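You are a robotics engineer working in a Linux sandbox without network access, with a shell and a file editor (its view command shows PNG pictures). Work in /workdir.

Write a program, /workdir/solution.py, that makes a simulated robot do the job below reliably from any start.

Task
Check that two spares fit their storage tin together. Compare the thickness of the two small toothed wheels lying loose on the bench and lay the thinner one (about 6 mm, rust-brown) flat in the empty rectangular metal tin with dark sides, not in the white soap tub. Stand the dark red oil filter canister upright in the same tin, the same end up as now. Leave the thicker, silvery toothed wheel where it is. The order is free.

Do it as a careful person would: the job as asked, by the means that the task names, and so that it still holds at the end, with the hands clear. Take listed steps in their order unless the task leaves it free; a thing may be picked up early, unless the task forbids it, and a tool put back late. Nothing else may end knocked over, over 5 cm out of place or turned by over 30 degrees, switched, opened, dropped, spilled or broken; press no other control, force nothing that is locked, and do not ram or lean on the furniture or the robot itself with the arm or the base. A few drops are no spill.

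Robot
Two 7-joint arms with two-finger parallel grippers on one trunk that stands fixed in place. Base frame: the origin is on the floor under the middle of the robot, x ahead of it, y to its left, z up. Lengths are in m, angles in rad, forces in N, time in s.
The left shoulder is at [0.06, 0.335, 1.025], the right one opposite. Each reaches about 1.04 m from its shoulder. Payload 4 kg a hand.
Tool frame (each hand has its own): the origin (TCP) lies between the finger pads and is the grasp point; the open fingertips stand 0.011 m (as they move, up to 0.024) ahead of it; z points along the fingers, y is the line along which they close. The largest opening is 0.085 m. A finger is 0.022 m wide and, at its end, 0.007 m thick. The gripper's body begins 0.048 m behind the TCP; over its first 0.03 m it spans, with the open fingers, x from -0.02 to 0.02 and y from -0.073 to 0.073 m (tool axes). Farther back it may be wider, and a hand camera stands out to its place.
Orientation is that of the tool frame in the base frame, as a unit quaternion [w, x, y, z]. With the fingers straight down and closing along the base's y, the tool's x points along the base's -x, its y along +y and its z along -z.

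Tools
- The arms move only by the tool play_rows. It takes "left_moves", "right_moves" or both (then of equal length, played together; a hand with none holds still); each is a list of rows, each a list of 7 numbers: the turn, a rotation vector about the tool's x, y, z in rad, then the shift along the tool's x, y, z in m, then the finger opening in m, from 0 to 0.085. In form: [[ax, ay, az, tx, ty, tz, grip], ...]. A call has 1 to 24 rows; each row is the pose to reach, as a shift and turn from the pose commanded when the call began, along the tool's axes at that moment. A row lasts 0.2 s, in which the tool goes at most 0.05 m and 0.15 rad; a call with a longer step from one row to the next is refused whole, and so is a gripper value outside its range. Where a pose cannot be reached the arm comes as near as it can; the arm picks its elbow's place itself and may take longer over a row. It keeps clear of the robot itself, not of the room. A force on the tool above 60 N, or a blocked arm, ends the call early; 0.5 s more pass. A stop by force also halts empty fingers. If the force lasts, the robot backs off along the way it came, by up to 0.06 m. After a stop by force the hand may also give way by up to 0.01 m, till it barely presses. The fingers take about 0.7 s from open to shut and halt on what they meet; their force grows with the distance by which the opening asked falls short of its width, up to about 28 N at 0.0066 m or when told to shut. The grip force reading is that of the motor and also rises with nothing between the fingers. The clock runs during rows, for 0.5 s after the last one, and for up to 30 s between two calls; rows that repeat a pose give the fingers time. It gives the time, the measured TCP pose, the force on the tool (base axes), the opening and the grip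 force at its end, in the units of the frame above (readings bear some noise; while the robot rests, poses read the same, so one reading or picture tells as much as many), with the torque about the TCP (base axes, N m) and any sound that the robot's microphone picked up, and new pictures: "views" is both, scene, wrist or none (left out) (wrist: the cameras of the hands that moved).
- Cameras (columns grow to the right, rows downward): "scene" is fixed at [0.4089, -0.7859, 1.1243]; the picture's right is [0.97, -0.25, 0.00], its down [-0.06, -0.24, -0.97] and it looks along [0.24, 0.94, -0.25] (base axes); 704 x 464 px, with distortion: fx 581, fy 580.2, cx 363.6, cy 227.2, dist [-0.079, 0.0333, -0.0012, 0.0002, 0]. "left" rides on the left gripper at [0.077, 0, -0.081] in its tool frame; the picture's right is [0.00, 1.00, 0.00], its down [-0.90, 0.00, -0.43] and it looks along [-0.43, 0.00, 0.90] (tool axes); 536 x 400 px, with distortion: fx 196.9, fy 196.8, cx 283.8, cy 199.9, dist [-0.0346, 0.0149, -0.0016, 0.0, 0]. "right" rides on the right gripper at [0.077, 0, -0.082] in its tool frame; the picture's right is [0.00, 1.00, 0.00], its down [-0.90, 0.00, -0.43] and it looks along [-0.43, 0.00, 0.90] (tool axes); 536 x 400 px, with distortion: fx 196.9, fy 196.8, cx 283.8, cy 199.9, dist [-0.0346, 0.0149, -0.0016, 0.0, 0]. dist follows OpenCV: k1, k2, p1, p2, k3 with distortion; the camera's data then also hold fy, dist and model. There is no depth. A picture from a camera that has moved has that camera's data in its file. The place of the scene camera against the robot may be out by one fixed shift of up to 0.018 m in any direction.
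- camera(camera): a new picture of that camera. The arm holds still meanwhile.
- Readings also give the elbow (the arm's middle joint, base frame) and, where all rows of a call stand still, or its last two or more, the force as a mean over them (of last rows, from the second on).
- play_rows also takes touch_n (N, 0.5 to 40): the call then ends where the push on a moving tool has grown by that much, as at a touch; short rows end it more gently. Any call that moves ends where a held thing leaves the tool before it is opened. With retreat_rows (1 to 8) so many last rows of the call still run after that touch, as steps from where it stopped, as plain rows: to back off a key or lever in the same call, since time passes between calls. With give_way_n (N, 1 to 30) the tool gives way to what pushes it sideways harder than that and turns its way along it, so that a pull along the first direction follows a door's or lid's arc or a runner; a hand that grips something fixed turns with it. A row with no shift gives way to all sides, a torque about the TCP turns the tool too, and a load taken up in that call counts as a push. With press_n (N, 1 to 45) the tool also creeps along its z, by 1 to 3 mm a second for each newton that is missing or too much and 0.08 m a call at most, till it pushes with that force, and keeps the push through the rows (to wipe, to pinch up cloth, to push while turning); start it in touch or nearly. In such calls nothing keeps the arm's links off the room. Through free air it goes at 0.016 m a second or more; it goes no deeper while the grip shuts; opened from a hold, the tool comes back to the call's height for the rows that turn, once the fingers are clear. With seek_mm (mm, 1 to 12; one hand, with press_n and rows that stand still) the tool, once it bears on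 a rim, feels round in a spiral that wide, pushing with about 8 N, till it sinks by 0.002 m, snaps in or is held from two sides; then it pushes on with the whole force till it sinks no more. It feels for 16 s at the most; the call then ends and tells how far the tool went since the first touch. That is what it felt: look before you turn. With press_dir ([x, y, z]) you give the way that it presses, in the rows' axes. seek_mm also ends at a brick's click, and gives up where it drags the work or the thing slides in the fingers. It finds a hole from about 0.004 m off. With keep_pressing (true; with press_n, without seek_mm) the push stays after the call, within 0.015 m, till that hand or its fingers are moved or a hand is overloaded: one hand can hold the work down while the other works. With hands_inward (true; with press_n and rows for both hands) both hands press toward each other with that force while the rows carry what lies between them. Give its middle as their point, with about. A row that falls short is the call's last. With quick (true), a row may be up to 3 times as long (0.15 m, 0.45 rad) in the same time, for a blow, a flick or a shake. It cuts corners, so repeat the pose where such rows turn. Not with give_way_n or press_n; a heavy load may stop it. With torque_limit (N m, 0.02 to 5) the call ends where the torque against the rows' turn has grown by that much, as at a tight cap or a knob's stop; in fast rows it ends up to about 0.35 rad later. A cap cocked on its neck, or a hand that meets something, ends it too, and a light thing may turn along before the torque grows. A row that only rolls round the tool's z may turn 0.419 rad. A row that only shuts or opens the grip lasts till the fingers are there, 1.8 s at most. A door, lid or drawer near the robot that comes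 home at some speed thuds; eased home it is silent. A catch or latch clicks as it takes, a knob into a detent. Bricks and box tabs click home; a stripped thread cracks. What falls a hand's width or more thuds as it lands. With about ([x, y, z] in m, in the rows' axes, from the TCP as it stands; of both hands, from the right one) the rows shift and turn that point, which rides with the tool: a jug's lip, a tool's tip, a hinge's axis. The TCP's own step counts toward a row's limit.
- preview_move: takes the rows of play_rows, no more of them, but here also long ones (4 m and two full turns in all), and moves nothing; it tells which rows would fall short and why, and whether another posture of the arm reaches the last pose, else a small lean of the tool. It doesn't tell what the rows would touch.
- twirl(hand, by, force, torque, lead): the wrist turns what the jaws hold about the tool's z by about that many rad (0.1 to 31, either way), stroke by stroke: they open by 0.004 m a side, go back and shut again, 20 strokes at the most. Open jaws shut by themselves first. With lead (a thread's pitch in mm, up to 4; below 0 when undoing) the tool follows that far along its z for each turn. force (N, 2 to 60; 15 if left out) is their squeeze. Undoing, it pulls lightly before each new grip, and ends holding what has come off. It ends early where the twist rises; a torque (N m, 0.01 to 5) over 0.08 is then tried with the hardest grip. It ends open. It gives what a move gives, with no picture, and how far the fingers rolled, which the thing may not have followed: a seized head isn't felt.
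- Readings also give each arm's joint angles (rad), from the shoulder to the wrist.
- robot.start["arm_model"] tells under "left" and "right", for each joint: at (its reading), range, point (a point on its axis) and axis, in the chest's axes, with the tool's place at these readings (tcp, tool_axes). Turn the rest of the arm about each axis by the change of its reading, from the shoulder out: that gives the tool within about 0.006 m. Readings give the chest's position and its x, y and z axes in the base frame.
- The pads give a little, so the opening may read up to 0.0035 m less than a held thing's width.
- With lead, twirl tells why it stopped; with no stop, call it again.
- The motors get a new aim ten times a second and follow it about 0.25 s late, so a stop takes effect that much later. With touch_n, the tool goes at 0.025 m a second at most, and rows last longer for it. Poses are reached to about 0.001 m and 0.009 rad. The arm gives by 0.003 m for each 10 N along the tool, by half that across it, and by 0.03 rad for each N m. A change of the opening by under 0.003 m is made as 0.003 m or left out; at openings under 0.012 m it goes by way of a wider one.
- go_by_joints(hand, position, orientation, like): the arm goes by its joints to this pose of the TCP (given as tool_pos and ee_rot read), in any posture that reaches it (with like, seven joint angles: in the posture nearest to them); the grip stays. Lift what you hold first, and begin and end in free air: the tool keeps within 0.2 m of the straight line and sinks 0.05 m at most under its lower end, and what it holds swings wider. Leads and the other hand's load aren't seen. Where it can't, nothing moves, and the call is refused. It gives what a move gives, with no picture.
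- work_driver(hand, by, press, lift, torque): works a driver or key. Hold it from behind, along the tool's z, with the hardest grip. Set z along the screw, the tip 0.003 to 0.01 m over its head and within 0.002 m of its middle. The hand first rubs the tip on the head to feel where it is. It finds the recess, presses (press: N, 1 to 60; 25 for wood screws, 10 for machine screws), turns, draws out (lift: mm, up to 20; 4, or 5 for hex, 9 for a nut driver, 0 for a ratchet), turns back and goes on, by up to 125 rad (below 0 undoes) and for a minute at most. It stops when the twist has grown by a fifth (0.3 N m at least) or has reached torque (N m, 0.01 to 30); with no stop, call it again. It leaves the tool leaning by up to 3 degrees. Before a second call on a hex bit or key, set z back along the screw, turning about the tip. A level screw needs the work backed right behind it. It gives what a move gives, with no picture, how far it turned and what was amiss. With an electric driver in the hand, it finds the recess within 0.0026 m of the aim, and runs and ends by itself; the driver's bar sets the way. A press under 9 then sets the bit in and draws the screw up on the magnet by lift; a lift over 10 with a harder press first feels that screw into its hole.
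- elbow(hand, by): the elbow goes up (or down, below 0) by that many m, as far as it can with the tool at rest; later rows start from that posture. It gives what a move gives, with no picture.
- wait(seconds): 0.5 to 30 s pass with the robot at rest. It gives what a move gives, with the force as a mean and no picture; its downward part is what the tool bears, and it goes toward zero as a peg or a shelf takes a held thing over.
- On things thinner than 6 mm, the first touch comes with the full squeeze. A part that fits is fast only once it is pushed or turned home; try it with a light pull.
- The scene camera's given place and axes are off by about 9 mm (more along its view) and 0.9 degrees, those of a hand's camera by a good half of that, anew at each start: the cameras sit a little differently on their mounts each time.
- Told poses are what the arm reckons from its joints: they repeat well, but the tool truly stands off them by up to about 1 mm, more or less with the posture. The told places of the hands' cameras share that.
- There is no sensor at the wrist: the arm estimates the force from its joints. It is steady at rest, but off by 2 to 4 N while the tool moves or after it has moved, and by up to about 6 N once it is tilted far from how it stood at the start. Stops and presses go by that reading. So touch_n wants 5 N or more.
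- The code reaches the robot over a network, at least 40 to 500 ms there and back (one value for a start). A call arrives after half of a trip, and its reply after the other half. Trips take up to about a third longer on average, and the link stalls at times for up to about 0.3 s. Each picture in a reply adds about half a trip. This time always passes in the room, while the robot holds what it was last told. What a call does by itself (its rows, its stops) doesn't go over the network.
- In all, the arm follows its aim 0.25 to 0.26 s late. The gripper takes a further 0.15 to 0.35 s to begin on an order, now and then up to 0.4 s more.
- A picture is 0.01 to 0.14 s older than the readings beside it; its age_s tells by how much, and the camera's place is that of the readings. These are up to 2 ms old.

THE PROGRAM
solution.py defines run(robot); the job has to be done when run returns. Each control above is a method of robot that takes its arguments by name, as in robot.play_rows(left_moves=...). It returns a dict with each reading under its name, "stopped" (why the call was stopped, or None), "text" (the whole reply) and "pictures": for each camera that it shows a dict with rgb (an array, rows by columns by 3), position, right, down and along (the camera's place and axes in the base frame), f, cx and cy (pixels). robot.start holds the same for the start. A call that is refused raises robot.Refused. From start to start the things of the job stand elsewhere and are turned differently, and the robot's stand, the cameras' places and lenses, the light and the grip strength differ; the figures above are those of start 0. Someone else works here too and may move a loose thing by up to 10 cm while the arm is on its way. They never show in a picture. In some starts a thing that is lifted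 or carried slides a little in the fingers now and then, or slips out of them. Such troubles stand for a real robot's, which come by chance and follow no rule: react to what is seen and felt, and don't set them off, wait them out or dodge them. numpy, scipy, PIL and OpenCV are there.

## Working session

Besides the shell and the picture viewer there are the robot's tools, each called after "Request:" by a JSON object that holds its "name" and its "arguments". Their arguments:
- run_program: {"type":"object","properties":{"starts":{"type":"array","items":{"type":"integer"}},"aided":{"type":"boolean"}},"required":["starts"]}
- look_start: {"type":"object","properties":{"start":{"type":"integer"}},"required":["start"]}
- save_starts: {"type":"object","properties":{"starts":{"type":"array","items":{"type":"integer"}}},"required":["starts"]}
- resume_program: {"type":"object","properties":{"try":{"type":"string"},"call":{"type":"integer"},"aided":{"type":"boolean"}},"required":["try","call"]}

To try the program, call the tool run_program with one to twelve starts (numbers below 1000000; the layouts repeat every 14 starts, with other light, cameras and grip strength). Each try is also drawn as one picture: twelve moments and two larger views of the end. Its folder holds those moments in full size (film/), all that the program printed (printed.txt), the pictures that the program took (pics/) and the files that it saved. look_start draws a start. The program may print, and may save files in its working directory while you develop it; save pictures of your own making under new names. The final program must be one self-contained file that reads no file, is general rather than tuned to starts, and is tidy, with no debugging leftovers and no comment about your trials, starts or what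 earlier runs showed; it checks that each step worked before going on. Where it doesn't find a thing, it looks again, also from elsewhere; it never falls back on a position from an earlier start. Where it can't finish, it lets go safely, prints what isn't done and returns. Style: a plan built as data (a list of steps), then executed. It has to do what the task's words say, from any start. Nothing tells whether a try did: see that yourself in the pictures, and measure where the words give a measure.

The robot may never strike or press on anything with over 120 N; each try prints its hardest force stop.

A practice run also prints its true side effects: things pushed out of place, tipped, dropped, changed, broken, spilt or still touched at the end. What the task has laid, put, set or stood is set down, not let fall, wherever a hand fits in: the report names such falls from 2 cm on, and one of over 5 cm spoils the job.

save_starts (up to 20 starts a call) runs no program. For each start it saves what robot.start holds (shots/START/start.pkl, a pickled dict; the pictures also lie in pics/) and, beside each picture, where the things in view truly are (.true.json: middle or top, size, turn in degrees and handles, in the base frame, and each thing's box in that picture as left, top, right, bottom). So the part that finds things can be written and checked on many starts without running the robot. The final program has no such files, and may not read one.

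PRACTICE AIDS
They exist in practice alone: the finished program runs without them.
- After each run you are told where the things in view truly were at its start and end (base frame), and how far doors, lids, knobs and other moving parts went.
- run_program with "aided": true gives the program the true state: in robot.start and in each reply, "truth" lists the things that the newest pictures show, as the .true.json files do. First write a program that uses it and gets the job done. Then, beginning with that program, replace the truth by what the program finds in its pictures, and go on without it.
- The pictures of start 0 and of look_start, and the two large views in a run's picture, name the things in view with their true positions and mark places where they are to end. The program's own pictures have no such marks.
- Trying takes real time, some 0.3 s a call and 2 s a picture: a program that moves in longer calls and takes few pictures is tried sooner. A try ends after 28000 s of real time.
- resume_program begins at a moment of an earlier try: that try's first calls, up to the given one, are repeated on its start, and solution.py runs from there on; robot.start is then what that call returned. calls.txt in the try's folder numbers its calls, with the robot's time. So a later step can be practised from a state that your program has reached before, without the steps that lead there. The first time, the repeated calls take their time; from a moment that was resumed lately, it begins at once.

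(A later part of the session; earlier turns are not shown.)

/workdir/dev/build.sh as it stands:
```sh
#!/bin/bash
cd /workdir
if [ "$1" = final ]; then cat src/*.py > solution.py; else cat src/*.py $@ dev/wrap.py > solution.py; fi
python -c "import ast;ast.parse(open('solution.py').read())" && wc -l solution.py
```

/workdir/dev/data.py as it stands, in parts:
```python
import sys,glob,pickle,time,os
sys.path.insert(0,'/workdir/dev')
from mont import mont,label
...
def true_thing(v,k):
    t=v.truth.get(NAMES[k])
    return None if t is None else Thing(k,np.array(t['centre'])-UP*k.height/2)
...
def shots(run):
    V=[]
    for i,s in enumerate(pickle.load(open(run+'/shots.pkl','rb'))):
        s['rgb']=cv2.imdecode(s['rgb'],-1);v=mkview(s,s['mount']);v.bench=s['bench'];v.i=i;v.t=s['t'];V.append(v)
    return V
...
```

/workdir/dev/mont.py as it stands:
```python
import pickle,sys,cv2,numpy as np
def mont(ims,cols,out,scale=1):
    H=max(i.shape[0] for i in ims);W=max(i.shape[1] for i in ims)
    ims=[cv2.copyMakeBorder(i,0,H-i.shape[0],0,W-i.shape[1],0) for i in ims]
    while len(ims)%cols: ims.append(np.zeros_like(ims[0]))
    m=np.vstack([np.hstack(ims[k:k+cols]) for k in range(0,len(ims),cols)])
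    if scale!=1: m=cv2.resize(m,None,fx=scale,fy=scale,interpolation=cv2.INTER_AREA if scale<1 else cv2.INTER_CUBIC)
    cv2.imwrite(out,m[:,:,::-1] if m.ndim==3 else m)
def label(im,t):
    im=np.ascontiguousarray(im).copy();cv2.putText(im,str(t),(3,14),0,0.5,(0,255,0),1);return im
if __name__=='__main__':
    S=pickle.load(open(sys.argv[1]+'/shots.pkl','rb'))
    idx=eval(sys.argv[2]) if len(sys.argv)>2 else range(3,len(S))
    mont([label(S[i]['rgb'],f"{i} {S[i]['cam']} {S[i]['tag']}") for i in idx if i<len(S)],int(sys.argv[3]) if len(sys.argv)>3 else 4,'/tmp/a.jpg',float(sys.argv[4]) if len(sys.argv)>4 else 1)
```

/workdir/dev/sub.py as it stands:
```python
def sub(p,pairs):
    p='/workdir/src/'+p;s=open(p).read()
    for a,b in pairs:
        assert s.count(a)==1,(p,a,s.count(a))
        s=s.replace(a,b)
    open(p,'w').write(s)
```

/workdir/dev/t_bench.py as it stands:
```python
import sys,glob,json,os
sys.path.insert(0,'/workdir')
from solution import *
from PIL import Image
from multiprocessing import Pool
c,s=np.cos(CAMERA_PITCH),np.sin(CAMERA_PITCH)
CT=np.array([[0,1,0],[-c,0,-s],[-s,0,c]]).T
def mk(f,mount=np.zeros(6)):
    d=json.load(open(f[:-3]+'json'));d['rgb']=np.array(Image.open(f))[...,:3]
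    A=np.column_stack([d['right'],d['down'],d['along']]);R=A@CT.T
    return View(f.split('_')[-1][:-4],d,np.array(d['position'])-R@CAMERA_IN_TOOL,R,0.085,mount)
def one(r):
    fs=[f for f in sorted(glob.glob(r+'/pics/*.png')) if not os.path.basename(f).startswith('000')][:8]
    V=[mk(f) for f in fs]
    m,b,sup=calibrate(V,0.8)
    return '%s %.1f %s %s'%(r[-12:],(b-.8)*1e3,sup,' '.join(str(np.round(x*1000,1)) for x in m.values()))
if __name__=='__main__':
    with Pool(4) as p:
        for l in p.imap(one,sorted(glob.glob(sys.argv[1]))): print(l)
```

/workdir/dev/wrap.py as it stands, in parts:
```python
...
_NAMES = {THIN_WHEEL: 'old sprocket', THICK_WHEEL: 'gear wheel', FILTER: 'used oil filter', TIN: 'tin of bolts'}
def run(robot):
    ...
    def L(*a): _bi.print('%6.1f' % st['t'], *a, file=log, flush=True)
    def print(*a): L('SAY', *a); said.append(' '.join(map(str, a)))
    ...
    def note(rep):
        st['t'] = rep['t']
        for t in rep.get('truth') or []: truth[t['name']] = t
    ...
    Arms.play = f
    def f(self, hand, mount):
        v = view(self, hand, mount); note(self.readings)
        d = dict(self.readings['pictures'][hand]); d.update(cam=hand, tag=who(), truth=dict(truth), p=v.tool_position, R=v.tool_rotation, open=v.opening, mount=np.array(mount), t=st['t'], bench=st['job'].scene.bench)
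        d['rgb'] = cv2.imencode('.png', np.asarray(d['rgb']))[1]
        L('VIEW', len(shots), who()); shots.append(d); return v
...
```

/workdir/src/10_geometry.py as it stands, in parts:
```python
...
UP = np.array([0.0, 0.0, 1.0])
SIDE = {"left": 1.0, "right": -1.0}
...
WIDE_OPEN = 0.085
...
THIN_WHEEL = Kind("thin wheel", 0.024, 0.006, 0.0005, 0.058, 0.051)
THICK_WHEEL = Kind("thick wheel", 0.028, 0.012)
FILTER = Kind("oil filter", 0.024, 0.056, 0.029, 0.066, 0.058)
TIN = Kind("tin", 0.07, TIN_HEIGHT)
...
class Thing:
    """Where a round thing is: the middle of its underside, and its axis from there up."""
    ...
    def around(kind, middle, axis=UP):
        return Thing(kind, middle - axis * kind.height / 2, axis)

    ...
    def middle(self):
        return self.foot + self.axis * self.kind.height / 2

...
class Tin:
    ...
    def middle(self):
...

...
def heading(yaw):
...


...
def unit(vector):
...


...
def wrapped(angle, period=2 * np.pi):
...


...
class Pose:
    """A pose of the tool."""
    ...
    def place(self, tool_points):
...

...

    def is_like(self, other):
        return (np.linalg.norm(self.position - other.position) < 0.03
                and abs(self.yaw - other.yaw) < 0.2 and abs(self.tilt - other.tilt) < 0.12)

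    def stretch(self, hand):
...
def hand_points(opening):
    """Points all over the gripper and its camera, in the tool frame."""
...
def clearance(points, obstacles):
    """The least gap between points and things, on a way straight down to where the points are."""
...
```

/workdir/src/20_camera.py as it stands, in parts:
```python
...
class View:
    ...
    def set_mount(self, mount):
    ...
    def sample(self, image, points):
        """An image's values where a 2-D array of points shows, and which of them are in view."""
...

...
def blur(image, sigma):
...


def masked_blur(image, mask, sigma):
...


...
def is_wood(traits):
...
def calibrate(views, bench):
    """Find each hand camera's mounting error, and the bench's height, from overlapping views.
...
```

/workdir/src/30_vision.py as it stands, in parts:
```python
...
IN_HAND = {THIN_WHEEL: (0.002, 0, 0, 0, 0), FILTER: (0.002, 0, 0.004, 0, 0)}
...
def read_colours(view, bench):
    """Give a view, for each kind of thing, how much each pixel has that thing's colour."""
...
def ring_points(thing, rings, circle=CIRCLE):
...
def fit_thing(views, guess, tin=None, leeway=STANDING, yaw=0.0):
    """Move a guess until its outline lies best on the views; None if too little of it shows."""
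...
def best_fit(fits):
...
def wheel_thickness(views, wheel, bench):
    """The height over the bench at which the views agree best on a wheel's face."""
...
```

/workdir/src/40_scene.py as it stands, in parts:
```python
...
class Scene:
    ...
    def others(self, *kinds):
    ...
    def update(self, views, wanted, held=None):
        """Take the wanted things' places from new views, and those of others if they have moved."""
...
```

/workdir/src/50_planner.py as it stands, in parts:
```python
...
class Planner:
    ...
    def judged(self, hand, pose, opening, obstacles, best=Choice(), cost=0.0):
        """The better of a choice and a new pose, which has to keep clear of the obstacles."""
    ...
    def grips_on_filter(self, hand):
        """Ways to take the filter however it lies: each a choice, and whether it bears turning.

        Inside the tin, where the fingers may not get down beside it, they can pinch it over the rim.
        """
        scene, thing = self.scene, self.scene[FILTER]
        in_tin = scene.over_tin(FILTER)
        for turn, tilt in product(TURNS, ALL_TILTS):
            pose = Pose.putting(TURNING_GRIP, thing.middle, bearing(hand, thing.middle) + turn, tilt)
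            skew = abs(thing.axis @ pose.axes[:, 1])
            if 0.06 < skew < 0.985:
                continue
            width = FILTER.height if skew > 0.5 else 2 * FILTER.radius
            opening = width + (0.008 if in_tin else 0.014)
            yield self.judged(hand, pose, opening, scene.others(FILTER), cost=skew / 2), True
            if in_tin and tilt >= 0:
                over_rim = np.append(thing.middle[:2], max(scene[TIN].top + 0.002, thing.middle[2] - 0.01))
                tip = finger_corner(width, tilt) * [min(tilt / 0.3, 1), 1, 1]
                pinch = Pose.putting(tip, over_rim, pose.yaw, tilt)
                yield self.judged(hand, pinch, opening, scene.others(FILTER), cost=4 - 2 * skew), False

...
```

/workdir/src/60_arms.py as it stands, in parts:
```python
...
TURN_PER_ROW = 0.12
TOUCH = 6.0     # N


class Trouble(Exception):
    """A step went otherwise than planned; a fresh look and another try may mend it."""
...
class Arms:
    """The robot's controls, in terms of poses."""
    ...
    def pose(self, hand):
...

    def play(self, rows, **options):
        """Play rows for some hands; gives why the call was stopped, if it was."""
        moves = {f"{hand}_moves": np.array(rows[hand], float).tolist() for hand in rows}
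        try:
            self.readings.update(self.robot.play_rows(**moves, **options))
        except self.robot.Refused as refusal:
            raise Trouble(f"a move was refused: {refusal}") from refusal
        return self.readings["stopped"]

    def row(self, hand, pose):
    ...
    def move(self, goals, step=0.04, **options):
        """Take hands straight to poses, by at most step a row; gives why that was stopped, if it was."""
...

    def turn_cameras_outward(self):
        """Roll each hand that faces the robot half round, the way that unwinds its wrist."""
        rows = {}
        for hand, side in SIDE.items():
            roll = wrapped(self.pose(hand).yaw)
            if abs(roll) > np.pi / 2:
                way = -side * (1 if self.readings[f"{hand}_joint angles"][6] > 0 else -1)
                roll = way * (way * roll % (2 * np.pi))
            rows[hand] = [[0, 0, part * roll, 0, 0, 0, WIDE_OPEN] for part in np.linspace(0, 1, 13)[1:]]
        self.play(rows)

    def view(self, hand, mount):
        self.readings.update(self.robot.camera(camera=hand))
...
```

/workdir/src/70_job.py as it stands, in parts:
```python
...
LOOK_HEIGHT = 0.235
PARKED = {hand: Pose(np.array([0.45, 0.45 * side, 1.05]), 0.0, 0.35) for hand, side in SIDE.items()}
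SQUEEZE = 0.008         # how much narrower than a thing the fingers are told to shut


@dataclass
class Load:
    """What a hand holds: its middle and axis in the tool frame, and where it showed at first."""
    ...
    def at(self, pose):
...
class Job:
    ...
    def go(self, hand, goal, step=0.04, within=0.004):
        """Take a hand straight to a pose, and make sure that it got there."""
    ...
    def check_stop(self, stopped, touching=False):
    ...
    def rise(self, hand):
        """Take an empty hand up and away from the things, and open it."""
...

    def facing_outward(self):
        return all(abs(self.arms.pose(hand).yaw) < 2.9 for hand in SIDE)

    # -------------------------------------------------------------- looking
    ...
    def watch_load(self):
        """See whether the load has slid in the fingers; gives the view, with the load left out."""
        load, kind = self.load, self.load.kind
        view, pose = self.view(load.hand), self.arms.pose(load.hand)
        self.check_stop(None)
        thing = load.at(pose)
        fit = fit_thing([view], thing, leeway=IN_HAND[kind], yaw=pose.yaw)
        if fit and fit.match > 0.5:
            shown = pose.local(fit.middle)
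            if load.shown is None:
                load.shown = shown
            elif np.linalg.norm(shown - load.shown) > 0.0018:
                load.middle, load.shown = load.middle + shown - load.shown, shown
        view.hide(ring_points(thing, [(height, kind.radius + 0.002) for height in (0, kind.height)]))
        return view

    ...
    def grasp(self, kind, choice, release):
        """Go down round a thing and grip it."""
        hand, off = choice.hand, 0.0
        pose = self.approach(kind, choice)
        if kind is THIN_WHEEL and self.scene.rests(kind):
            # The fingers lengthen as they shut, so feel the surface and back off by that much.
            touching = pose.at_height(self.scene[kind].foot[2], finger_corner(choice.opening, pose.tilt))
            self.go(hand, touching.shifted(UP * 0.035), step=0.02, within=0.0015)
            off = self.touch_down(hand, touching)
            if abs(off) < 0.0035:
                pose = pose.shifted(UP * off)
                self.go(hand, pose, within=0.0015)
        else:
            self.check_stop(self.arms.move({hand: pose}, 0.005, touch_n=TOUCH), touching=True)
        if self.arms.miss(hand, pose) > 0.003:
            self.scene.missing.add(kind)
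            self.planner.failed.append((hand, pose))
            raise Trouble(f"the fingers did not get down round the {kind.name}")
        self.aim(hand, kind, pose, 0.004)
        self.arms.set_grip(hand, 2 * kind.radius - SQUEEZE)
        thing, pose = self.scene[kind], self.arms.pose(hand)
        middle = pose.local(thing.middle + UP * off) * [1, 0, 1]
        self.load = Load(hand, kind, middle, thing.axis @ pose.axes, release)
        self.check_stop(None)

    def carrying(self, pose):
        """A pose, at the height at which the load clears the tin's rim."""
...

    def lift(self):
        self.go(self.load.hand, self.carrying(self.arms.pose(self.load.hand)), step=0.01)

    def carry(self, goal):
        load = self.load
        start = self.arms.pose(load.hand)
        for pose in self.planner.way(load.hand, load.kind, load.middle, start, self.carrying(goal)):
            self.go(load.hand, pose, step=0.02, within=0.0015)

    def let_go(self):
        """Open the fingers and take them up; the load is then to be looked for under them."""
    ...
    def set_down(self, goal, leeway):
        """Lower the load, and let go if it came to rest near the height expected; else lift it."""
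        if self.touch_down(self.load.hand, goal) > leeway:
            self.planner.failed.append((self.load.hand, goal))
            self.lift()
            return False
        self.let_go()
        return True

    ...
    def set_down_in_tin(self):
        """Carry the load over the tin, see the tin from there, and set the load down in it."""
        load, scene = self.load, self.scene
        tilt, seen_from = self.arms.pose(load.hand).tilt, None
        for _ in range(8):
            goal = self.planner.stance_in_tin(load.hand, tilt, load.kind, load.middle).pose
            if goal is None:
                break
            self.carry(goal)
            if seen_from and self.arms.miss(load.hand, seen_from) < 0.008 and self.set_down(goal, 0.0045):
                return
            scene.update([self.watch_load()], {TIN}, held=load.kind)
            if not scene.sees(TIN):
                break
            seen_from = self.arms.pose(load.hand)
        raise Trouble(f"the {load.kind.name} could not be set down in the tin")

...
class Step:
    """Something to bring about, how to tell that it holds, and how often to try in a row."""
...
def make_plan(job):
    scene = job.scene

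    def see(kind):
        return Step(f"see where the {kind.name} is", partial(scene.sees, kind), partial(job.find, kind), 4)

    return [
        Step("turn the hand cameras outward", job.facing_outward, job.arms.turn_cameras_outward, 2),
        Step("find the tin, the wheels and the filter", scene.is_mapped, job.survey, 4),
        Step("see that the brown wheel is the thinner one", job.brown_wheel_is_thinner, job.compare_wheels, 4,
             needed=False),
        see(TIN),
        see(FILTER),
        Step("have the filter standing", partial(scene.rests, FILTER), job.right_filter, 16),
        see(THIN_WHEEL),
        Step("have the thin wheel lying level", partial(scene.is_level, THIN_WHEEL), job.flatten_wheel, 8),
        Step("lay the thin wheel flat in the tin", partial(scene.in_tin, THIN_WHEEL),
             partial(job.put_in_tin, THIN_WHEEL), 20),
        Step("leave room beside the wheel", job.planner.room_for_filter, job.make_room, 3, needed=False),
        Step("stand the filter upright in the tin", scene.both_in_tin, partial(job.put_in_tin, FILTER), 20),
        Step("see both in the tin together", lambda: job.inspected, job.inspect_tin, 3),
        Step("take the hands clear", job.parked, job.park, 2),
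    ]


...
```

```bash
cd /workdir && cat runs/022_start124/log.txt | head -14; awk '{print $NF}' runs/022_start124/log.txt | sort | uniq -c; grep -c . runs/022_start124/log.txt; grep -i refused runs/022_start124/log.txt; python - <<'E'
import glob,re,numpy as np
# joint extremes seen in logged runs
for f in sorted(glob.glob('/workdir/runs/020*/log.txt')):
    Q={'left':[],'right':[]}
    for l in open(f):
        m=re.search(r' (left|right) .* q \[([^]]*)\]',l)
        if m: Q[m[1]].append(np.array(m[2].split(),float))
    for h in Q: print(f[14:-8],h,np.min(Q[h],0),np.max(Q[h],0))
E
```

```text
0 left [ 0.   0.5 -0.5  1.3  0.2  1.4  2.6] [-0.5  0.3 -0.2  1.6  0.1  1.2  0.2] 7.9s miss 0.0002 None
0 right [ 2.1 -0.5  1.2  1.6  0.5  1.7  2.3] [-0.5  0.3 -0.2  1.6  0.1  1.2  0.2] 7.6s miss 0.0008 None
1 left [-0.6  0.4 -1.3  1.4  0.4  1.6  2.4] [-0.5  0.3 -0.3  1.6  0.1  1.2  0.2] 7.3s miss 0.0006 None
1 right [-0.4  0.4  0.4  1.4 -0.2  1.4 -2.3] [-0.5  0.3 -0.2  1.6  0.1  1.2  0.2] 8.3s miss 0.0003 None
2 left [-0.2  0.1 -0.6  1.5  0.1  1.5  2.8] [-0.4  0.3 -0.2  1.6  0.1  1.2  0.2] 8.3s miss 0.0006 None
2 right [-0.5  0.1  0.2  1.7 -0.   1.3 -2.4] [-0.5  0.3 -0.3  1.6  0.1  1.2  0.2] 8.5s miss 0.0005 None
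3 left [-0.   0.3 -0.6  1.5  0.1  1.4  2.6] [-0.5  0.3 -0.2  1.6  0.1  1.2  0.2] 7.9s miss 0.0006 None
3 right [ 0.2  0.4 -0.5  1.4  0.2  1.5  2.5] [-0.5  0.3 -0.2  1.6  0.1  1.2  0.2] 7.5s miss 0.0005 None
4 left [-0.5  0.3 -1.2  1.5  0.3  1.5  2.5] [-0.5  0.3 -0.2  1.6  0.1  1.2  0.2] 7.5s miss 0.0005 None
4 right [-0.6  0.1  0.2  1.6 -0.   1.5 -2.4] [-0.5  0.3 -0.3  1.6  0.1  1.2  0.2] 8.5s miss 0.0006 None
5 left [ 0.2  0.3 -0.5  1.4  0.2  1.5  2.5] [-0.4  0.3 -0.2  1.6  0.   1.2  0.2] 7.5s miss 0.0004 None
5 right [-0.5  0.5 -1.1  1.4  0.5  1.5  2.5] [-0.5  0.3 -0.3  1.6  0.1  1.2  0.2] 7.5s miss 0.0004 None
6 left [-0.5  0.4 -1.2  1.4  0.3  1.6  2.4] [-0.5  0.3 -0.3  1.6  0.1  1.2  0.2] 7.4s miss 0.0006 None
6 right [-0.3  0.2 -0.9  1.4  0.2  1.6  2.6] [-0.5  0.3 -0.2  1.6  0.1  1.2  0.2] 7.9s miss 0.0006 None
     40 None
40
020_start124 left [-0.48 -1.08 -0.18  0.55 -0.75  0.07 -1.16] [3.01 1.08 2.42 2.08 1.17 1.61 0.83]
020_start124 right [-1.64  0.34 -1.56  0.72  0.36  0.26 -1.2 ] [ 0.29  1.04 -0.38  1.9   1.23  1.6   0.33]
020_start4228 left [ 0.38  0.    0.68  0.78 -0.98  0.58 -0.55] [ 1.62  1.03  1.4   1.91 -0.18  1.68  0.95]
020_start4228 right [ 1.79 -1.29  0.98  0.58  0.08  0.25 -1.64] [ 3.06 -0.1   2.65  2.22  1.64  1.72  0.35]
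020_start7531 left [ 0.41  0.03  0.77  0.62 -2.26  0.51 -0.52] [ 1.32  1.16  1.71  2.18 -0.23  1.56  2.03]
020_start7531 right [ 0.15 -0.02  0.36  0.24 -1.28  0.32 -0.52] [ 1.32  1.21  1.38  1.92 -0.16  1.75  1.27]
```

```bash
cd /workdir/dev && python - <<'E'
from sub import sub
sub('10_geometry.py',[
("""    def is_like(self, other):
        return (np.linalg.norm(self.position - other.position) < 0.03
""","""    def is_like(self, other):
        \"\"\"Whether two poses differ in little but their height.\"\"\"
        return (np.linalg.norm(self.position[:2] - other.position[:2]) < 0.03
"""),
])
sub('50_planner.py',[
("""            yield self.judged(hand, pose, opening, scene.others(FILTER), cost=skew / 2), True
""","""            walls_clear = clearance(pose.place(hand_points(width)), [scene[TIN]]) > 0.001
            if walls_clear:
                yield self.judged(hand, pose, opening, scene.others(FILTER), cost=skew / 2), True
"""),
])
sub('60_arms.py',[
("TOUCH = 6.0     # N\n","TOUCH = 6.0     # N\nROOMY_POSTURE = [0.0, 0.8, 0.0, 1.3, 0.0, 1.0, 0.0]     # joint angles far from all their ends\n"),
("""    def play(self, rows, **options):
        \"\"\"Play rows for some hands; gives why the call was stopped, if it was.\"\"\"
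        moves = {f"{hand}_moves": np.array(rows[hand], float).tolist() for hand in rows}
        try:
            self.readings.update(self.robot.play_rows(**moves, **options))
        except self.robot.Refused as refusal:
            raise Trouble(f"a move was refused: {refusal}") from refusal
        return self.readings["stopped"]
""","""    def is_cramped(self, hand):
        \"\"\"Whether the camera faces the robot, the shoulder is bent back or a joint is near its end.\"\"\"
        angles = np.array(self.readings[f"{hand}_joint angles"])
        return abs(self.pose(hand).yaw) > 2.8 or angles[1] < 0 or np.abs(angles[::2]).max() > 2.2

    def call(self, control, **arguments):
        \"\"\"Make a move; gives why it was stopped, if it was.\"\"\"
        try:
            self.readings.update(control(**arguments))
        except self.robot.Refused as refusal:
            raise Trouble(f"a move was refused: {refusal}") from refusal
        return self.readings["stopped"]

    def play(self, rows, **options):
        moves = {f"{hand}_moves": np.array(rows[hand], float).tolist() for hand in rows}
        return self.call(self.robot.play_rows, **moves, **options)

    def go_by_joints(self, hand, pose):
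        x, y, z, w = Rotation.from_matrix(pose.axes).as_quat().tolist()
        return self.call(self.robot.go_by_joints, hand=hand, position=pose.position.tolist(),
                         orientation=[w, x, y, z], like=ROOMY_POSTURE)
"""),
("""    def turn_cameras_outward(self):
        \"\"\"Roll each hand that faces the robot half round, the way that unwinds its wrist.\"\"\"
        rows = {}
        for hand, side in SIDE.items():
            roll = wrapped(self.pose(hand).yaw)
            if abs(roll) > np.pi / 2:
                way = -side * (1 if self.readings[f"{hand}_joint angles"][6] > 0 else -1)
                roll = way * (way * roll % (2 * np.pi))
            rows[hand] = [[0, 0, part * roll, 0, 0, 0, WIDE_OPEN] for part in np.linspace(0, 1, 13)[1:]]
        self.play(rows)

""",""),
])
sub('70_job.py',[
("PARKED = {hand: Pose(np.array([0.45, 0.45 * side, 1.05]), 0.0, 0.35)","PARKED = {hand: Pose(np.array([0.5, 0.45 * side, 1.03]), 0.0, 0.1)"),
("SQUEEZE = 0.008         # how much narrower than a thing the fingers are told to shut\n",
 "SQUEEZE = 0.008         # how much narrower than a thing the fingers are told to shut\nMOST_SAG = 0.008        # by which a load may slide down in the fingers and still be carried\n"),
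("""    def facing_outward(self):
        return all(abs(self.arms.pose(hand).yaw) < 2.9 for hand in SIDE)
""","""    def unwind(self):
        \"\"\"Park each cramped arm in a posture that leaves its joints room; if need be, in two moves.\"\"\"
        for hand in filter(self.arms.is_cramped, SIDE):
            if self.arms.pose(hand).position[2] > self.scene.bench + LOOK_HEIGHT - 0.03:
                with suppress(Trouble):
                    self.arms.go_by_joints(hand, PARKED[hand])
            if self.arms.is_cramped(hand):
                self.rise(hand)
                self.arms.move({hand: replace(PARKED[hand], yaw=self.arms.pose(hand).yaw)})

    def unwound(self):
        return not any(map(self.arms.is_cramped, SIDE))
"""),
("""        thing = load.at(pose)
        fit = fit_thing([view], thing, leeway=IN_HAND[kind], yaw=pose.yaw)
        if fit and fit.match > 0.5:
""","""        thing = load.at(pose)
        sags = np.arange(0, kind.height / 2, 0.012)
        fit = best_fit(fit_thing([view], replace(thing, foot=thing.foot - UP * sag), None, IN_HAND[kind], pose.yaw)
                       for sag in sags)
        if fit and fit.match > 0.5:
"""),
("""        self.load = Load(hand, kind, middle, thing.axis @ pose.axes, release)
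        self.check_stop(None)
""","""        self.load = Load(hand, kind, middle, thing.axis @ pose.axes, release)
        self.watch_load()
"""),
("""    def lift(self):
        self.go(self.load.hand, self.carrying(self.arms.pose(self.load.hand)), step=0.01)
""","""    def lift(self):
        \"\"\"Raise the load and see that it came along; if it has slid far in the fingers, set it back.\"\"\"
        load, start = self.load, self.arms.pose(self.load.hand)
        raised = self.carrying(start)
        self.go(load.hand, raised, step=0.01)
        self.watch_load()
        if self.carrying(start).position[2] - raised.position[2] > MOST_SAG:
            self.set_down(start, np.inf)
            raise Trouble(f"the {load.kind.name} slid in the fingers")
"""),
("""        self.watch_load()
        self.lift()
        self.watch_load()
""","""        self.lift()
"""),
("""        Step("turn the hand cameras outward", job.facing_outward, job.arms.turn_cameras_outward, 2),
""","""        Step("give the arms' joints room", job.unwound, job.unwind, 4, needed=False),
"""),
])
E
cd /workdir && dev/build.sh final && cat > dev/t_sag.py <<'E'
import sys,glob,json,os,pickle
sys.path.insert(0,'/workdir');sys.path.insert(0,'/workdir/dev')
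from t_bench import *
np.set_printoptions(suppress=True,precision=4)
r='/workdir/runs/019_start7531'
fs=[f for f in sorted(glob.glob(r+'/pics/*.png')) if not os.path.basename(f).startswith('000')][:8]
m,b,sup=calibrate([mk(f) for f in fs],0.8)
f=sorted(glob.glob('/workdir/runs/021_start7531/pics/*left.png'))[-1];print(f)
v=mk(f,m['left']);v.opening=0.047;v.set_mount(m['left']);read_colours(v,b)
yaw=np.arctan2(v.tool_rotation[0,1],-v.tool_rotation[1,1])
for ax in (UP,unit(np.array([0.12,0,1]))):
  th=Thing.around(FILTER,np.array([0.700,0.030,0.869]),ax)
  for sag in np.arange(0,0.028,0.012):
    fit=fit_thing([v],replace(th,foot=th.foot-UP*sag),None,IN_HAND[FILTER],yaw);print(sag,fit.middle,fit.match)
E
python dev/t_sag.py
```

```text
1704 solution.py
/workdir/runs/021_start7531/pics/100_left.png
0.0 [0.7025 0.0275 0.8459] 0.7825979748775407
0.012 [0.7024 0.0276 0.8449] 0.7839649040750611
0.024 [0.7022 0.0278 0.844 ] 0.7824262511377957
0.0 [0.7014 0.0285 0.8453] 0.7584525920354592
0.012 [0.7013 0.0287 0.8441] 0.7623303989798282
0.024 [0.7011 0.0289 0.843 ] 0.7626392311384895
```

```bash
cd /workdir/dev && python - <<'E'
from sub import sub
sub('70_job.py',[
("""        sags = np.arange(0, kind.height / 2, 0.012)
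        fit = best_fit(fit_thing([view], replace(thing, foot=thing.foot - UP * sag), None, IN_HAND[kind], pose.yaw)
                       for sag in sags)
""","""        fit = fit_thing([view], thing, leeway=IN_HAND[kind], yaw=pose.yaw)
"""),
])
p='wrap.py';s=open(p).read()
s=s.replace("""    def f(self, hand, mount):""","""    gbj = Arms.go_by_joints
    def f(self, h, pose):
        q = self.readings[h + '_joint angles']
        try: s = gbj(self, h, pose)
        except Trouble as e: L('JOINTS REFUSED', h, q, e); said.append('REFUSED'); raise
        note(self.readings); L('JOINTS', h, q, self.readings[h + '_joint angles'], s); said.append('J'); return s
    Arms.go_by_joints = f
    wl = Job.watch_load
    def f(self):
        load = self.load; m = load.middle.copy(); v = wl(self); t = truth.get(_NAMES[load.kind]); p = self.arms.pose(load.hand)
        L('   LOAD', load.kind.name, 'moved', np.round((load.middle - m) * 1000, 1), 'shown', load.shown is not None, *(('err', np.round((load.at(p).middle - t['centre']) * 1000, 1), t['tilt']) if t else ())); return v
    Job.watch_load = f
    def f(self, hand, mount):""",1)
open(p,'w').write(s)
E
cat exp6.py; cd /workdir && dev/build.sh
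```

```text
def _prepare(robot, L, truth):
    rng = np.random.default_rng(int(abs(robot.start['left_tool_pos'][0]) * 1e4))
    todo = {THIN_WHEEL, FILTER}; real = Job.set_down_in_tin; find = Job.find; pend = []
    N = {THIN_WHEEL: 'old sprocket', FILTER: 'used oil filter'}
    def fake(job):
        k = job.load.kind
        if k not in todo: return real(job)
        sc = job.scene; tin = sc[TIN]; h = job.load.hand; inset = rng.uniform(-0.02, 0.02)
        for _ in range(300):
            ax = rng.integers(2); loc = rng.uniform(-1, 1, 2) * (TIN_INNER - 0.008); loc[ax] = rng.choice([-1, 1]) * (TIN_INNER[ax] + 0.0015 - inset)
            p = job.arms.pose(h); goal = job.carrying(Pose.putting(job.load.middle, tin.spot(loc), bearing(h, tin.foot), p.tilt)); xy = tin.spot(loc)[:2]
            if goal.stretch(h) < 0.725 and min(o.distance(xy) for o in sc.others(k, TIN, THIN_WHEEL)) > 0.06 and sc.off_bench.distance(xy) > 0.07: break
        job.carry(goal); todo.discard(k); job.let_go(); pend.append(k)
        raise Trouble('DROP')
    def f(job, kind):
        find(job, kind)
        if kind in pend:
            pend.remove(kind); t = truth[N[kind]]; c = np.array(t['centre'])
            print(f": [{kind.name[:3]} {np.round(job.scene[TIN].local(c[:2]) * 1000)} z{(c[2] - .8) * 1000:.0f} t{t['tilt']}]")
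    Job.set_down_in_tin = fake; Job.find = f
    for name in ('drag_wheel', 'stand_filter_aside'):
        def g(job, *a, _r=getattr(Job, name), _n=name): print(': ' + _n[:4]); return _r(job, *a)
        setattr(Job, name, g)
1761 solution.py
```

Request:
{"name": "run_program", "arguments": {"starts": [124,4228,0,7531], "aided": true}}

```text
start 124: the program ran to its end; ended at 231 s after 113 calls; force stops 0; side effects: none; picture: runs/023_start124/film.png
truly, at the start (base frame, m): old sprocket middle [0.648, 0.013, 0.803], turned -141.0 degrees; bolt tray top [0.717, 0.176, 0.804], turned 32.0 degrees; used oil filter middle [0.65, 0.29, 0.828], turned 45.0 degrees; tin of bolts middle [0.717, 0.176, 0.814], turned 32.0 degrees
truly, at the end (base frame, m): old sprocket middle [0.7, 0.163, 0.807], turned -112.0 degrees; bolt tray top [0.717, 0.176, 0.804], turned 32.0 degrees; used oil filter middle [0.747, 0.182, 0.832], turned 37.0 degrees; tin of bolts middle [0.717, 0.176, 0.814], turned 32.0 degrees; thirteenth length of the rear tyre bead middle [0.917, 0.404, 0.898], turned to -0.0 degrees (shut 0.0, open 85.0)
truly, parts that move: left bench drawer slides from 0 (shut) to 330 (open) mm: 0 at the start, 0 to 0 on the way, 0 at the end; fourteenth length of the rear tyre bead turns from 0 (shut) to 85 (open) degrees: -0 at the start, -0 to -0 on the way, -0 at the end; fifteenth length of the rear tyre bead turns from 0 (shut) to 85 (open) degrees: -0 at the start, -0 to -0 on the way, -0 at the end; sixteenth length of the rear tyre bead turns from 0 (shut) to 85 (open) degrees: -0 at the start, -0 to -0 on the way, -0 at the end; thirteenth length of the rear tyre bead turns from 0 (shut) to 85 (open) degrees: -0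 at the start, -0 to -0 on the way, -0 at the end; twelfth length of the rear tyre bead turns from 0 (shut) to 85 (open) degrees: -0 at the start, -0 to -0 on the way, -0 at the end
t=231 views=42 J J  5/12 mm. W slipped. W slipped. DONE

start 4228: the program ran to its end; ended at 187 s after 86 calls; force stops 0; side effects: none; picture: runs/023_start4228/film.png
truly, at the start (base frame, m): old sprocket middle [0.607, -0.265, 0.803], turned -174.0 degrees; bolt tray top [0.73, -0.19, 0.804], turned -111.0 degrees; used oil filter middle [0.732, 0.123, 0.828], turned 56.0 degrees; gear wheel middle [0.65, -0.07, 0.806], turned -90.0 degrees
truly, at the end (base frame, m): old sprocket middle [0.721, -0.21, 0.807], turned -151.0 degrees; bolt tray top [0.73, -0.19, 0.804], turned -111.0 degrees; used oil filter middle [0.751, -0.168, 0.832], turned 38.0 degrees; tin of bolts middle [0.73, -0.19, 0.814], turned -111.0 degrees
truly, parts that move: left bench drawer slides from 0 (shut) to 330 (open) mm: 0 at the start, 0 to 0 on the way, 0 at the end; thirteenth length of the rear tyre bead turns from 0 (shut) to 85 (open) degrees: -0 at the start, -0 to -0 on the way, -0 at the end; twelfth length of the rear tyre bead turns from 0 (shut) to 85 (open) degrees: -0 at the start, -0 to -0 on the way, -0 at the end; fourteenth length of the rear tyre bead turns from 0 (shut) to 85 (open) degrees: -0 at the start, -0 to -0 on the way, -0 at the end; fifteenth length of the rear tyre bead turns from 0 (shut) to 85 (open) degrees: -0 at the start, -0 to -0 on the way, -0 at the end
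t=187 views=34 J J  2/10 mm. F moved. DONE

start 0: the program ran to its end; ended at 146 s after 76 calls; force stops 0; side effects: none; picture: runs/023_start0/film.png
truly, at the start (base frame, m): old sprocket middle [0.607, -0.265, 0.803], turned -174.0 degrees; bolt tray top [0.73, -0.19, 0.804], turned -111.0 degrees; used oil filter middle [0.732, 0.123, 0.828], turned 56.0 degrees; gear wheel middle [0.65, -0.07, 0.806], turned -90.0 degrees
truly, at the end (base frame, m): old sprocket middle [0.738, -0.171, 0.807], turned -155.0 degrees; bolt tray top [0.73, -0.19, 0.804], turned -111.0 degrees; used oil filter middle [0.731, -0.221, 0.832], turned 31.0 degrees; tin of bolts middle [0.73, -0.19, 0.814], turned -111.0 degrees; left bench drawer middle [0.738, 0.37, 0.685], slid to 0.0 (shut 0.0, open 0.33); thirteenth length of the rear tyre bead middle [0.917, 0.405, 0.898], turned to -0.0 degrees (shut 0.0, open 85.0); twelfth length of the rear tyre bead middle [0.917, 0.495, 0.898], turned to -0.0 degrees (shut 0.0, open 85.0)
truly, parts that move: left bench drawer slides from 0 (shut) to 330 (open) mm: 0 at the start, 0 to 0 on the way, 0 at the end; thirteenth length of the rear tyre bead turns from 0 (shut) to 85 (open) degrees: -0 at the start, -0 to -0 on the way, -0 at the end; twelfth length of the rear tyre bead turns from 0 (shut) to 85 (open) degrees: -0 at the start, -0 to -0 on the way, -0 at the end; fourteenth length of the rear tyre bead turns from 0 (shut) to 85 (open) degrees: -0 at the start, -0 to -0 on the way, -0 at the end; fifteenth length of the rear tyre bead turns from 0 (shut) to 85 (open) degrees: -0 at the start, -0 to -0 on the way, -0 at the end; sixteenth length of the rear tyre bead turns from 0 (shut)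 to 85 (open) degrees: -0 at the start, -0 to -0 on the way, -0 at the end; eleventh length of the rear tyre bead turns from 0 (shut) to 85 (open) degrees: -0 at the start, -0 to -0 on the way, -0 at the end
t=146 views=30 J J  6/13 mm. DONE

start 7531: the program ran to its end; ended at 173 s after 86 calls; force stops 0; side effects: none; picture: runs/023_start7531/film.png
truly, at the start (base frame, m): old sprocket middle [0.72, -0.342, 0.803], turned -111.0 degrees; bolt tray top [0.677, 0.04, 0.804], turned -6.0 degrees; used oil filter middle [0.682, 0.228, 0.828], turned -33.0 degrees; tin of bolts middle [0.677, 0.04, 0.814], turned -6.0 degrees; gear wheel middle [0.7, -0.07, 0.806], turned -90.0 degrees
truly, at the end (base frame, m): old sprocket middle [0.657, 0.041, 0.807], turned -69.0 degrees; bolt tray top [0.677, 0.04, 0.804], turned -6.0 degrees; used oil filter middle [0.706, 0.049, 0.832], turned -48.0 degrees
truly, parts that move: left bench drawer slides from 0 (shut) to 330 (open) mm: 0 at the start, 0 to 0 on the way, 0 at the end; twelfth length of the rear tyre bead turns from 0 (shut) to 85 (open) degrees: -0 at the start, -0 to -0 on the way, -0 at the end; fourteenth length of the rear tyre bead turns from 0 (shut) to 85 (open) degrees: -0 at the start, -0 to -0 on the way, -0 at the end; thirteenth length of the rear tyre bead turns from 0 (shut) to 85 (open) degrees: -0 at the start, -0 to -0 on the way, -0 at the end; right bench drawer slides from 0 (shut) to 330 (open) mm: 0 at the start, 0 to 0 on the way, 0 at the end
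t=173 views=35 J J  7/13 mm. DONE
```

```bash
cd /workdir && grep -v VIEW runs/023_start4228/log.txt | cut -c1-215 | sed -n '1,2p;11,24p'; grep -h LOAD runs/023*/log.txt | cut -c1-120 | head -24; cat dev/data.py dev/t_thick.py
```

```text
   7.2 JOINTS left [0.435, 0.173, -0.269, 1.367, 0.045, 1.607, 2.443] [-0.464, 0.312, -0.239, 1.552, 0.049, 1.187, 0.227] None
  15.1 JOINTS right [2.255, -0.497, 1.37, 1.536, 0.49, 1.695, 2.297] [-0.457, 0.314, -0.23, 1.55, 0.051, 1.187, 0.223] None
  28.8    SEEN tin [ 0.731  -0.1882  0.8161] match 0.64 yaw 69.3 err [1.  1.8 2.1] 0
  28.8    SEEN oil filter [0.7319 0.1234 0.8296] match 0.88 lean 0 err [-0.1  0.4  1.6] 0
  28.8    SEEN thick wheel [ 0.6509 -0.0684  0.8076] match 0.73 lean 0 err [0.9 1.6 1.6] 0
  28.8    SEEN thin wheel [ 0.6084 -0.2632  0.8046] match 0.79 lean 0 err [1.4 1.8 1.6] 0
  62.8 compare_wheels/inspect/travel left 12 [0.4992 0.4495 1.029 ] [0.2 5.8] w 0.0851 F [2.6, -1.9, 0.9] str 0.526 q [-0.64  0.34 -0.49  1.55  0.14  1.19  0.13] 
  66.2 compare_wheels/inspect/travel right 13 [ 0.6232 -0.1475  0.9253] [23.9 36. ] w 0.0851 F [0.2, 1.9, -0.3] str 0.439 q [ 0.06  0.49 -0.28  1.89  0.32  0.16 -0.15] 
  68.6 compare_wheels/inspect/travel right 6 [ 0.5721 -0.0376  0.9247] [24.6 36.4] w 0.0851 F [-0.2, 2.3, -0.2] str 0.436 q [ 0.6   0.47  0.07  1.91  0.3   0.14 -0.41] 
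  68.6    SEEN thick wheel [ 0.6509 -0.0683  0.8076] match 0.68 lean 0 err [0.9 1.7 1.6] 0
  71.9 compare_wheels/inspect/travel right 10 [ 0.5564 -0.3304  0.9249] [ 7.4 35.8] w 0.0851 F [1.6, 0.9, -0.7] str 0.351 q [-0.4   0.34 -0.4   2.17  0.34  0.04 -0.14] 
  74.3 compare_wheels/inspect/travel right 5 [ 0.5427 -0.2116  0.9255] [ 7.4 35.9] w 0.0851 F [0.3, 0.7, -0.4] str 0.353 q [ 0.55  0.31  0.3   2.19  0.21  0.04 -0.37] 
  74.3    SEEN thin wheel [ 0.6071 -0.2639  0.8046] match 0.71 lean 0 err [0.1 1.1 1.6] 0
  74.3 SAY The brown wheel is about 2 mm thick, the silvery one about 10 mm.
  78.7 grasp/approach/travel right 8 [ 0.6068 -0.2632  0.9504] [7.5 0.2] w 0.0583 F [0.2, 1.9, 0.5] str 0.598 q [ 0.06  0.65 -0.1   1.25  0.06  1.24 -0.04] 
  78.7    SEEN thin wheel [ 0.6076 -0.2636  0.8046] match 0.76 lean 0 err [0.6 1.4 1.6] 0
  83.6    LOAD thin wheel moved [0. 0. 0.] shown True err [ 0.8  0.3 -0.7] 0
  85.6    LOAD thin wheel moved [0. 0. 0.] shown True err [ 0.5  0.7 -0.4] 0
  89.6    LOAD thin wheel moved [0. 0. 0.] shown True err [ 1.2  0.9 -0.4] 0
 115.6    LOAD oil filter moved [0. 0. 0.] shown True err [-0.1  0.6 -0.4] 0
 117.7    LOAD oil filter moved [0. 0. 0.] shown True err [ 0.4 -0.2 -0.8] 1
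 123.6    LOAD oil filter moved [0. 0. 0.] shown True err [-0.1 -0.1 -0.8] 0
  99.0    LOAD thin wheel moved [0. 0. 0.] shown True err [ 2.  -0.9 -0.4] 0
 128.8    LOAD thin wheel moved [0. 0. 0.] shown True err [ 1.2 -0.1  0. ] 0
 158.7    LOAD thin wheel moved [0. 0. 0.] shown True err [ 0.6 -0.7 -0.4] 0
 161.4    LOAD thin wheel moved [0. 0. 0.] shown True err [ 1.3 -0.3 -0.1] 0
 166.4    LOAD thin wheel moved [0. 0. 0.] shown True err [ 0.8  0.1 -0.1] 0
 196.5    LOAD oil filter moved [0. 0. 0.] shown True err [ 1.4  0.1 -0.2] 0
 199.3    LOAD oil filter moved [0. 0. 0.] shown True err [ 1.8 -0.2  0.1] 1
 202.7    LOAD oil filter moved [-0.   0.   4.2] shown True err [ 1.8 -0.8  0.3] 0
  91.6    LOAD thin wheel moved [0. 0. 0.] shown True err [1.8 1.8 0.8] 1
  94.2    LOAD thin wheel moved [0. 0. 0.] shown True err [1.5 1.1 0.1] 0
  98.7    LOAD thin wheel moved [0. 0. 0.] shown True err [1.4 2.9 0.2] 0
 147.2    LOAD oil filter moved [0. 0. 0.] shown True err [-0.9 -0.3  1.6] 0
 149.8    LOAD oil filter moved [0. 0. 0.] shown True err [-1.5  0.1  1.6] 0
 154.5    LOAD oil filter moved [0. 0. 0.] shown True err [-1.1  0.3  1.3] 0
  86.4    LOAD thin wheel moved [0. 0. 0.] shown True err [-0.9 -0.9 -1.4] 0
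  88.7    LOAD thin wheel moved [0. 0. 0.] shown True err [-1.2 -0.8 -1.5] 0
  95.0    LOAD thin wheel moved [0. 0. 0.] shown True err [-0.5 -1.1 -1.5] 0
 126.5    LOAD oil filter moved [0. 0. 0.] shown True err [ 0.3 -0.9 -1.1] 0
import sys,glob,pickle,time,os
sys.path.insert(0,'/workdir/dev')
from mont import mont,label
src=''.join(open(f).read() for f in sorted(glob.glob('/workdir/src/*.py')))
exec(compile(src,'SRC','exec'),globals())
open('/tmp/SRC.py','w').write(src)
RUNS=['runs/007_start0','runs/007_start10']+sorted(glob.glob('runs/009_start*'),key=lambda s:int(s.split('start')[1]))
def mkview(s,mount=None):
    v=View(s['cam'],s,s['p'],s['R'],s['open'],np.zeros(6) if mount is None else mount);v.tag=s['tag'];v.truth=s['truth'];return v
def load(run,recal=False):
    S=[s for s in pickle.load(open(run+'/shots.pkl','rb'))[3:] if s['cam']!='scene']
    f=run+'/cal.pkl'
    if recal or not os.path.exists(f):
        pickle.dump(calibrate([mkview(s) for s in S if s['tag']=='survey'],0.8),open(f,'wb'))
    m,b,sup=pickle.load(open(f,'rb'))
    return [mkview(s,m[s['cam']]) for s in S],m,b,sup
NAMES={THIN_WHEEL:'old sprocket',THICK_WHEEL:'gear wheel',FILTER:'used oil filter'}
def true_thing(v,k):
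    t=v.truth.get(NAMES[k])
    return None if t is None else Thing(k,np.array(t['centre'])-UP*k.height/2)
def true_tin(v):
    t=v.truth['bolt tray'];return Tin(np.array(t['top'])-UP*0.004,np.radians(t['yaw']))
def shots(run):
    V=[]
    for i,s in enumerate(pickle.load(open(run+'/shots.pkl','rb'))):
        s['rgb']=cv2.imdecode(s['rgb'],-1);v=mkview(s,s['mount']);v.bench=s['bench'];v.i=i;v.t=s['t'];V.append(v)
    return V
def pairs(run):
    V=shots(run);out=[];i=8
    while i+1<len(V):
        if not any(w in V[i].tag for w in('aim','watch','survey')): out.append(V[i:i+2]);i+=2
        else: i+=1
    return out
def crop(v,p,half=70,scale=2):
    x,y=np.int32(v.project(np.array(p)));im=cv2.copyMakeBorder(np.uint8(v.rgb),200,200,200,200,0)
    x=np.clip(x,-100,636);y=np.clip(y,-100,500)
    return cv2.resize(im[y+200-half:y+200+half,x+200-half:x+200+half],None,fx=scale,fy=scale,interpolation=cv2.INTER_CUBIC),np.array([x-half,y-half])
def groups(run):
    V=shots(run);out=[];log=open(run+'/log.txt').read().splitlines();cur=[]
    for l in log:
        w=l.split()
        if len(w)>2 and w[1]=='VIEW': cur.append(V[int(w[2])])
        elif len(w)>1 and w[1] in('SEEN','MISSING','SAY') or 'aim' in l or (cur and ('watch' in cur[-1].tag or 'aim' in cur[-1].tag)):
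            if cur: out.append(cur)
            cur=[]
    return out
from data import *
def sweep(views,wheel,f):
    around=np.linspace(0,2*np.pi,96,endpoint=False)
    radii=np.linspace(0.15,1.0,18)*wheel.kind.radius
    face=wheel.foot+radii[:,None,None]*np.array([heading(a) for a in around])
    views=[v for v in views if v.sees(face)>0.97]
    ims=[f(v) for v in views]
    hs=np.arange(0,0.02,0.0005);M=[]
    for h in hs:
        F=np.array([v.sample(i,face+UP*h)[0] for v,i in zip(views,ims)]);F-=F.mean((1,2),keepdims=True);F/=F.std((1,2),keepdims=True)+1e-6
        M.append(F.mean(0))
    if not views: return 0,0,0,0
    k=np.argmax([m.var() for m in M])
    sp=np.abs(np.fft.rfft(M[k][-4:].mean(0)))[1:]**2
    n=7+np.argmax(sp[7:26])
    return len(views),round(hs[k]*1000,1),n+1,round(sp[n-1:n+2].sum()/sp.sum(),2)
for r in RUNS:
    V,m,b,sup=load(r)
    S=[v for v in V if v.tag=='survey'];tin=true_tin(S[-1]);line=r[9:]
    for v in S: read_colours(v,b)
    for k in (THIN_WHEEL,THICK_WHEEL):
        tr=true_thing(S[-1],k)
        c=[fit_thing(S,Thing(k,np.append(xy,b)),tin) for xy in blobs(S,k,b,Grid(WORK_AREA,0.002))]
        c=sorted([x for x in c if x and x.match>0.45],key=lambda x:-x.match)
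        for x in c:
            line+=f'\n   {k.name} {np.linalg.norm(x.foot-tr.foot)<0.004} {x.match:.2f} '+' '.join(str(tuple(map(float,sweep(S,x,f)))) for f in (lambda v:v.traits[...,0].copy(),lambda v:v.shade[k]))
    print(line)
```

```bash
cd /workdir && cat > dev/t_thick2.py <<'E'
from data import *
def level(views,images,points,heights):
    def agreement(h):
        S=[v.sample(i,points[None]+UP*h) for v,i in zip(views,images)]
        ok=np.all([s[1][0] for s in S],0)
        F=np.array([s[0][0][ok] for s in S]).reshape(len(S),ok.sum(),-1)
        F-=F.mean(1,keepdims=True)
        return (F/(F.std(1,keepdims=True)+1e-6)).mean(0).var()
    sc=[agreement(h) for h in heights]
    return heights[np.argmax(sc)],max(sc)
def grain(v):
    wood=cv2.erode(np.uint8(is_wood(blur(v.traits,1.0))&(v.shade[THIN_WHEEL]<0.5)),np.ones((5,5)))>0
    return np.float32(wood*(masked_blur(v.traits[...,0],wood,0.7)-masked_blur(v.traits[...,0],wood,5.0)))
R=[]
for r in sorted(glob.glob('runs/01[1-6]_*')+glob.glob('runs/02[03]_*')):
    try: V=[v for v in shots(r) if 'compare_wheels' in v.tag][:4]
    except Exception as e: continue
    if len(V)<4: continue
    row=[]
    for k,vs in((THICK_WHEEL,V[:2]),(THIN_WHEEL,V[2:])):
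        b=vs[0].bench
        for v in vs: read_colours(v,b)
        t=true_thing(vs[0],k)
        w=fit_thing(vs,Thing(k,np.append(t.foot[:2],b)))
        old=wheel_thickness(vs,w,b)
        ring=ring_points(Thing(k,np.append(w.foot[:2],b)),[(0,x) for x in np.arange(0.035,0.08,0.001)],np.array([heading(a)[:2] for a in np.linspace(0,2*np.pi,240)]))
        h,s=level(vs,[grain(v) for v in vs],ring,np.arange(-0.006,0.0061,0.0005))
        row+=[old*1e3,h*1e3,(old-h)*1e3,s]
    R.append(row);print(r[5:],'%.1f'%((b-.8)*1e3),np.round(row,1))
R=np.array(R);print(R.mean(0).round(2),R.std(0).round(2))
E
python dev/t_thick2.py | tail -48
```

```text
011_start20 -0.5 [11.5  4.   7.5  0.8  5.  -0.5  5.5  0.9]
011_start21 -0.2 [12.  -1.  13.   0.8  5.5 -0.5  6.   1. ]
011_start22 1.3 [11.   2.   9.   0.8  5.  -1.5  6.5  0.9]
011_start23 0.0 [13.   3.  10.   0.8  7.5  2.   5.5  0.9]
011_start24 0.8 [12.5  3.5  9.   0.9  6.   1.5  4.5  1. ]
011_start25 0.0 [11.5  2.5  9.   0.9  5.5  1.   4.5  0.9]
011_start26 -0.5 [12.   2.  10.   0.9  6.   1.   5.   0.9]
011_start27 -0.0 [12.5  0.5 12.   0.8  7.   1.5  5.5  1. ]
011_start28 -0.1 [11.5  3.5  8.   0.9  5.5  1.   4.5  0.8]
011_start29 0.1 [12.   2.5  9.5  0.9  5.5  1.   4.5  1. ]
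011_start30 -1.2 [12.5  4.5  8.   0.8  6.  -1.   7.   0.8]
011_start31 -0.2 [12.   3.   9.   0.9  6.   0.5  5.5  0.9]
013_start32 -0.0 [12.   2.  10.   0.8  7.   1.5  5.5  0.9]
013_start33 -0.5 [12.   3.   9.   0.9  6.   1.   5.   0.9]
013_start34 -0.2 [12.   4.   8.   0.9  7.   1.   6.   1. ]
013_start35 0.0 [12.  -2.  14.   0.8  5.5  0.5  5.   1. ]
013_start36 -0.8 [12.5  0.  12.5  0.9  7.   1.   6.   1. ]
013_start37 -0.5 [12.5  2.5 10.   0.8  5.5  0.   5.5  1. ]
014_start32 0.2 [12.   2.  10.   0.8  6.   0.   6.   0.9]
014_start33 -0.2 [11.   2.   9.   0.9  6.  -0.5  6.5  0.9]
014_start34 -0.2 [12.5  4.5  8.   0.9  7.   1.   6.   1. ]
014_start35 -0.0 [12.  -1.  13.   0.8  5.5  0.   5.5  1. ]
015_start32 -0.2 [12.5  1.5 11.   0.9  6.   0.   6.   0.9]
015_start33 -0.4 [11.   2.5  8.5  0.9  5.  -0.5  5.5  0.9]
015_start34 -0.2 [12.5  5.   7.5  0.9  7.   1.   6.   1. ]
015_start35 -0.3 [12.  -1.5 13.5  0.8  5.5  0.   5.5  1. ]
016_start34 -0.1 [12.   4.5  7.5  0.9  6.5  1.   5.5  1. ]
016_start35 0.1 [12.5 -0.5 13.   0.8  5.5  0.   5.5  1. ]
016_start36 -0.6 [12.   0.5 11.5  0.9  6.   0.   6.   1. ]
016_start37 -0.5 [12.5  2.5 10.   0.8  6.   0.5  5.5  0.9]
016_start38 0.2 [11.5  2.   9.5  0.9  5.5 -0.5  6.   0.9]
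016_start39 -0.3 [11.   4.   7.   0.8  4.5  1.   3.5  0.8]
016_start40 0.1 [11.5  2.   9.5  0.8  6.  -0.5  6.5  0.8]
016_start41 -0.0 [11.5 -0.5 12.   0.8  6.   0.5  5.5  0.9]
020_start124 -0.2 [12.   2.  10.   0.8  5.  -6.  11.   0.6]
020_start4228 -0.2 [11.  -0.5 11.5  0.9  4.5 -5.5 10.   0.9]
020_start7531 -0.3 [11.5  3.5  8.   0.8  5.   0.   5.   0.9]
023_start0 -0.4 [13.   2.5 10.5  0.8  6.  -0.5  6.5  0.9]
023_start124 -0.2 [12.   3.5  8.5  0.8  5.  -6.  11.   0.6]
023_start4228 1.6 [10.5 -1.  11.5  0.9  2.  -6.   8.   0.9]
023_start7531 -1.1 [13.   4.   9.   0.7  6.5  1.   5.5  0.9]
[11.95  2.02  9.93  0.85  5.77 -0.22  5.99  0.91] [0.59 1.85 1.83 0.05 0.93 2.01 1.52 0.08]
```

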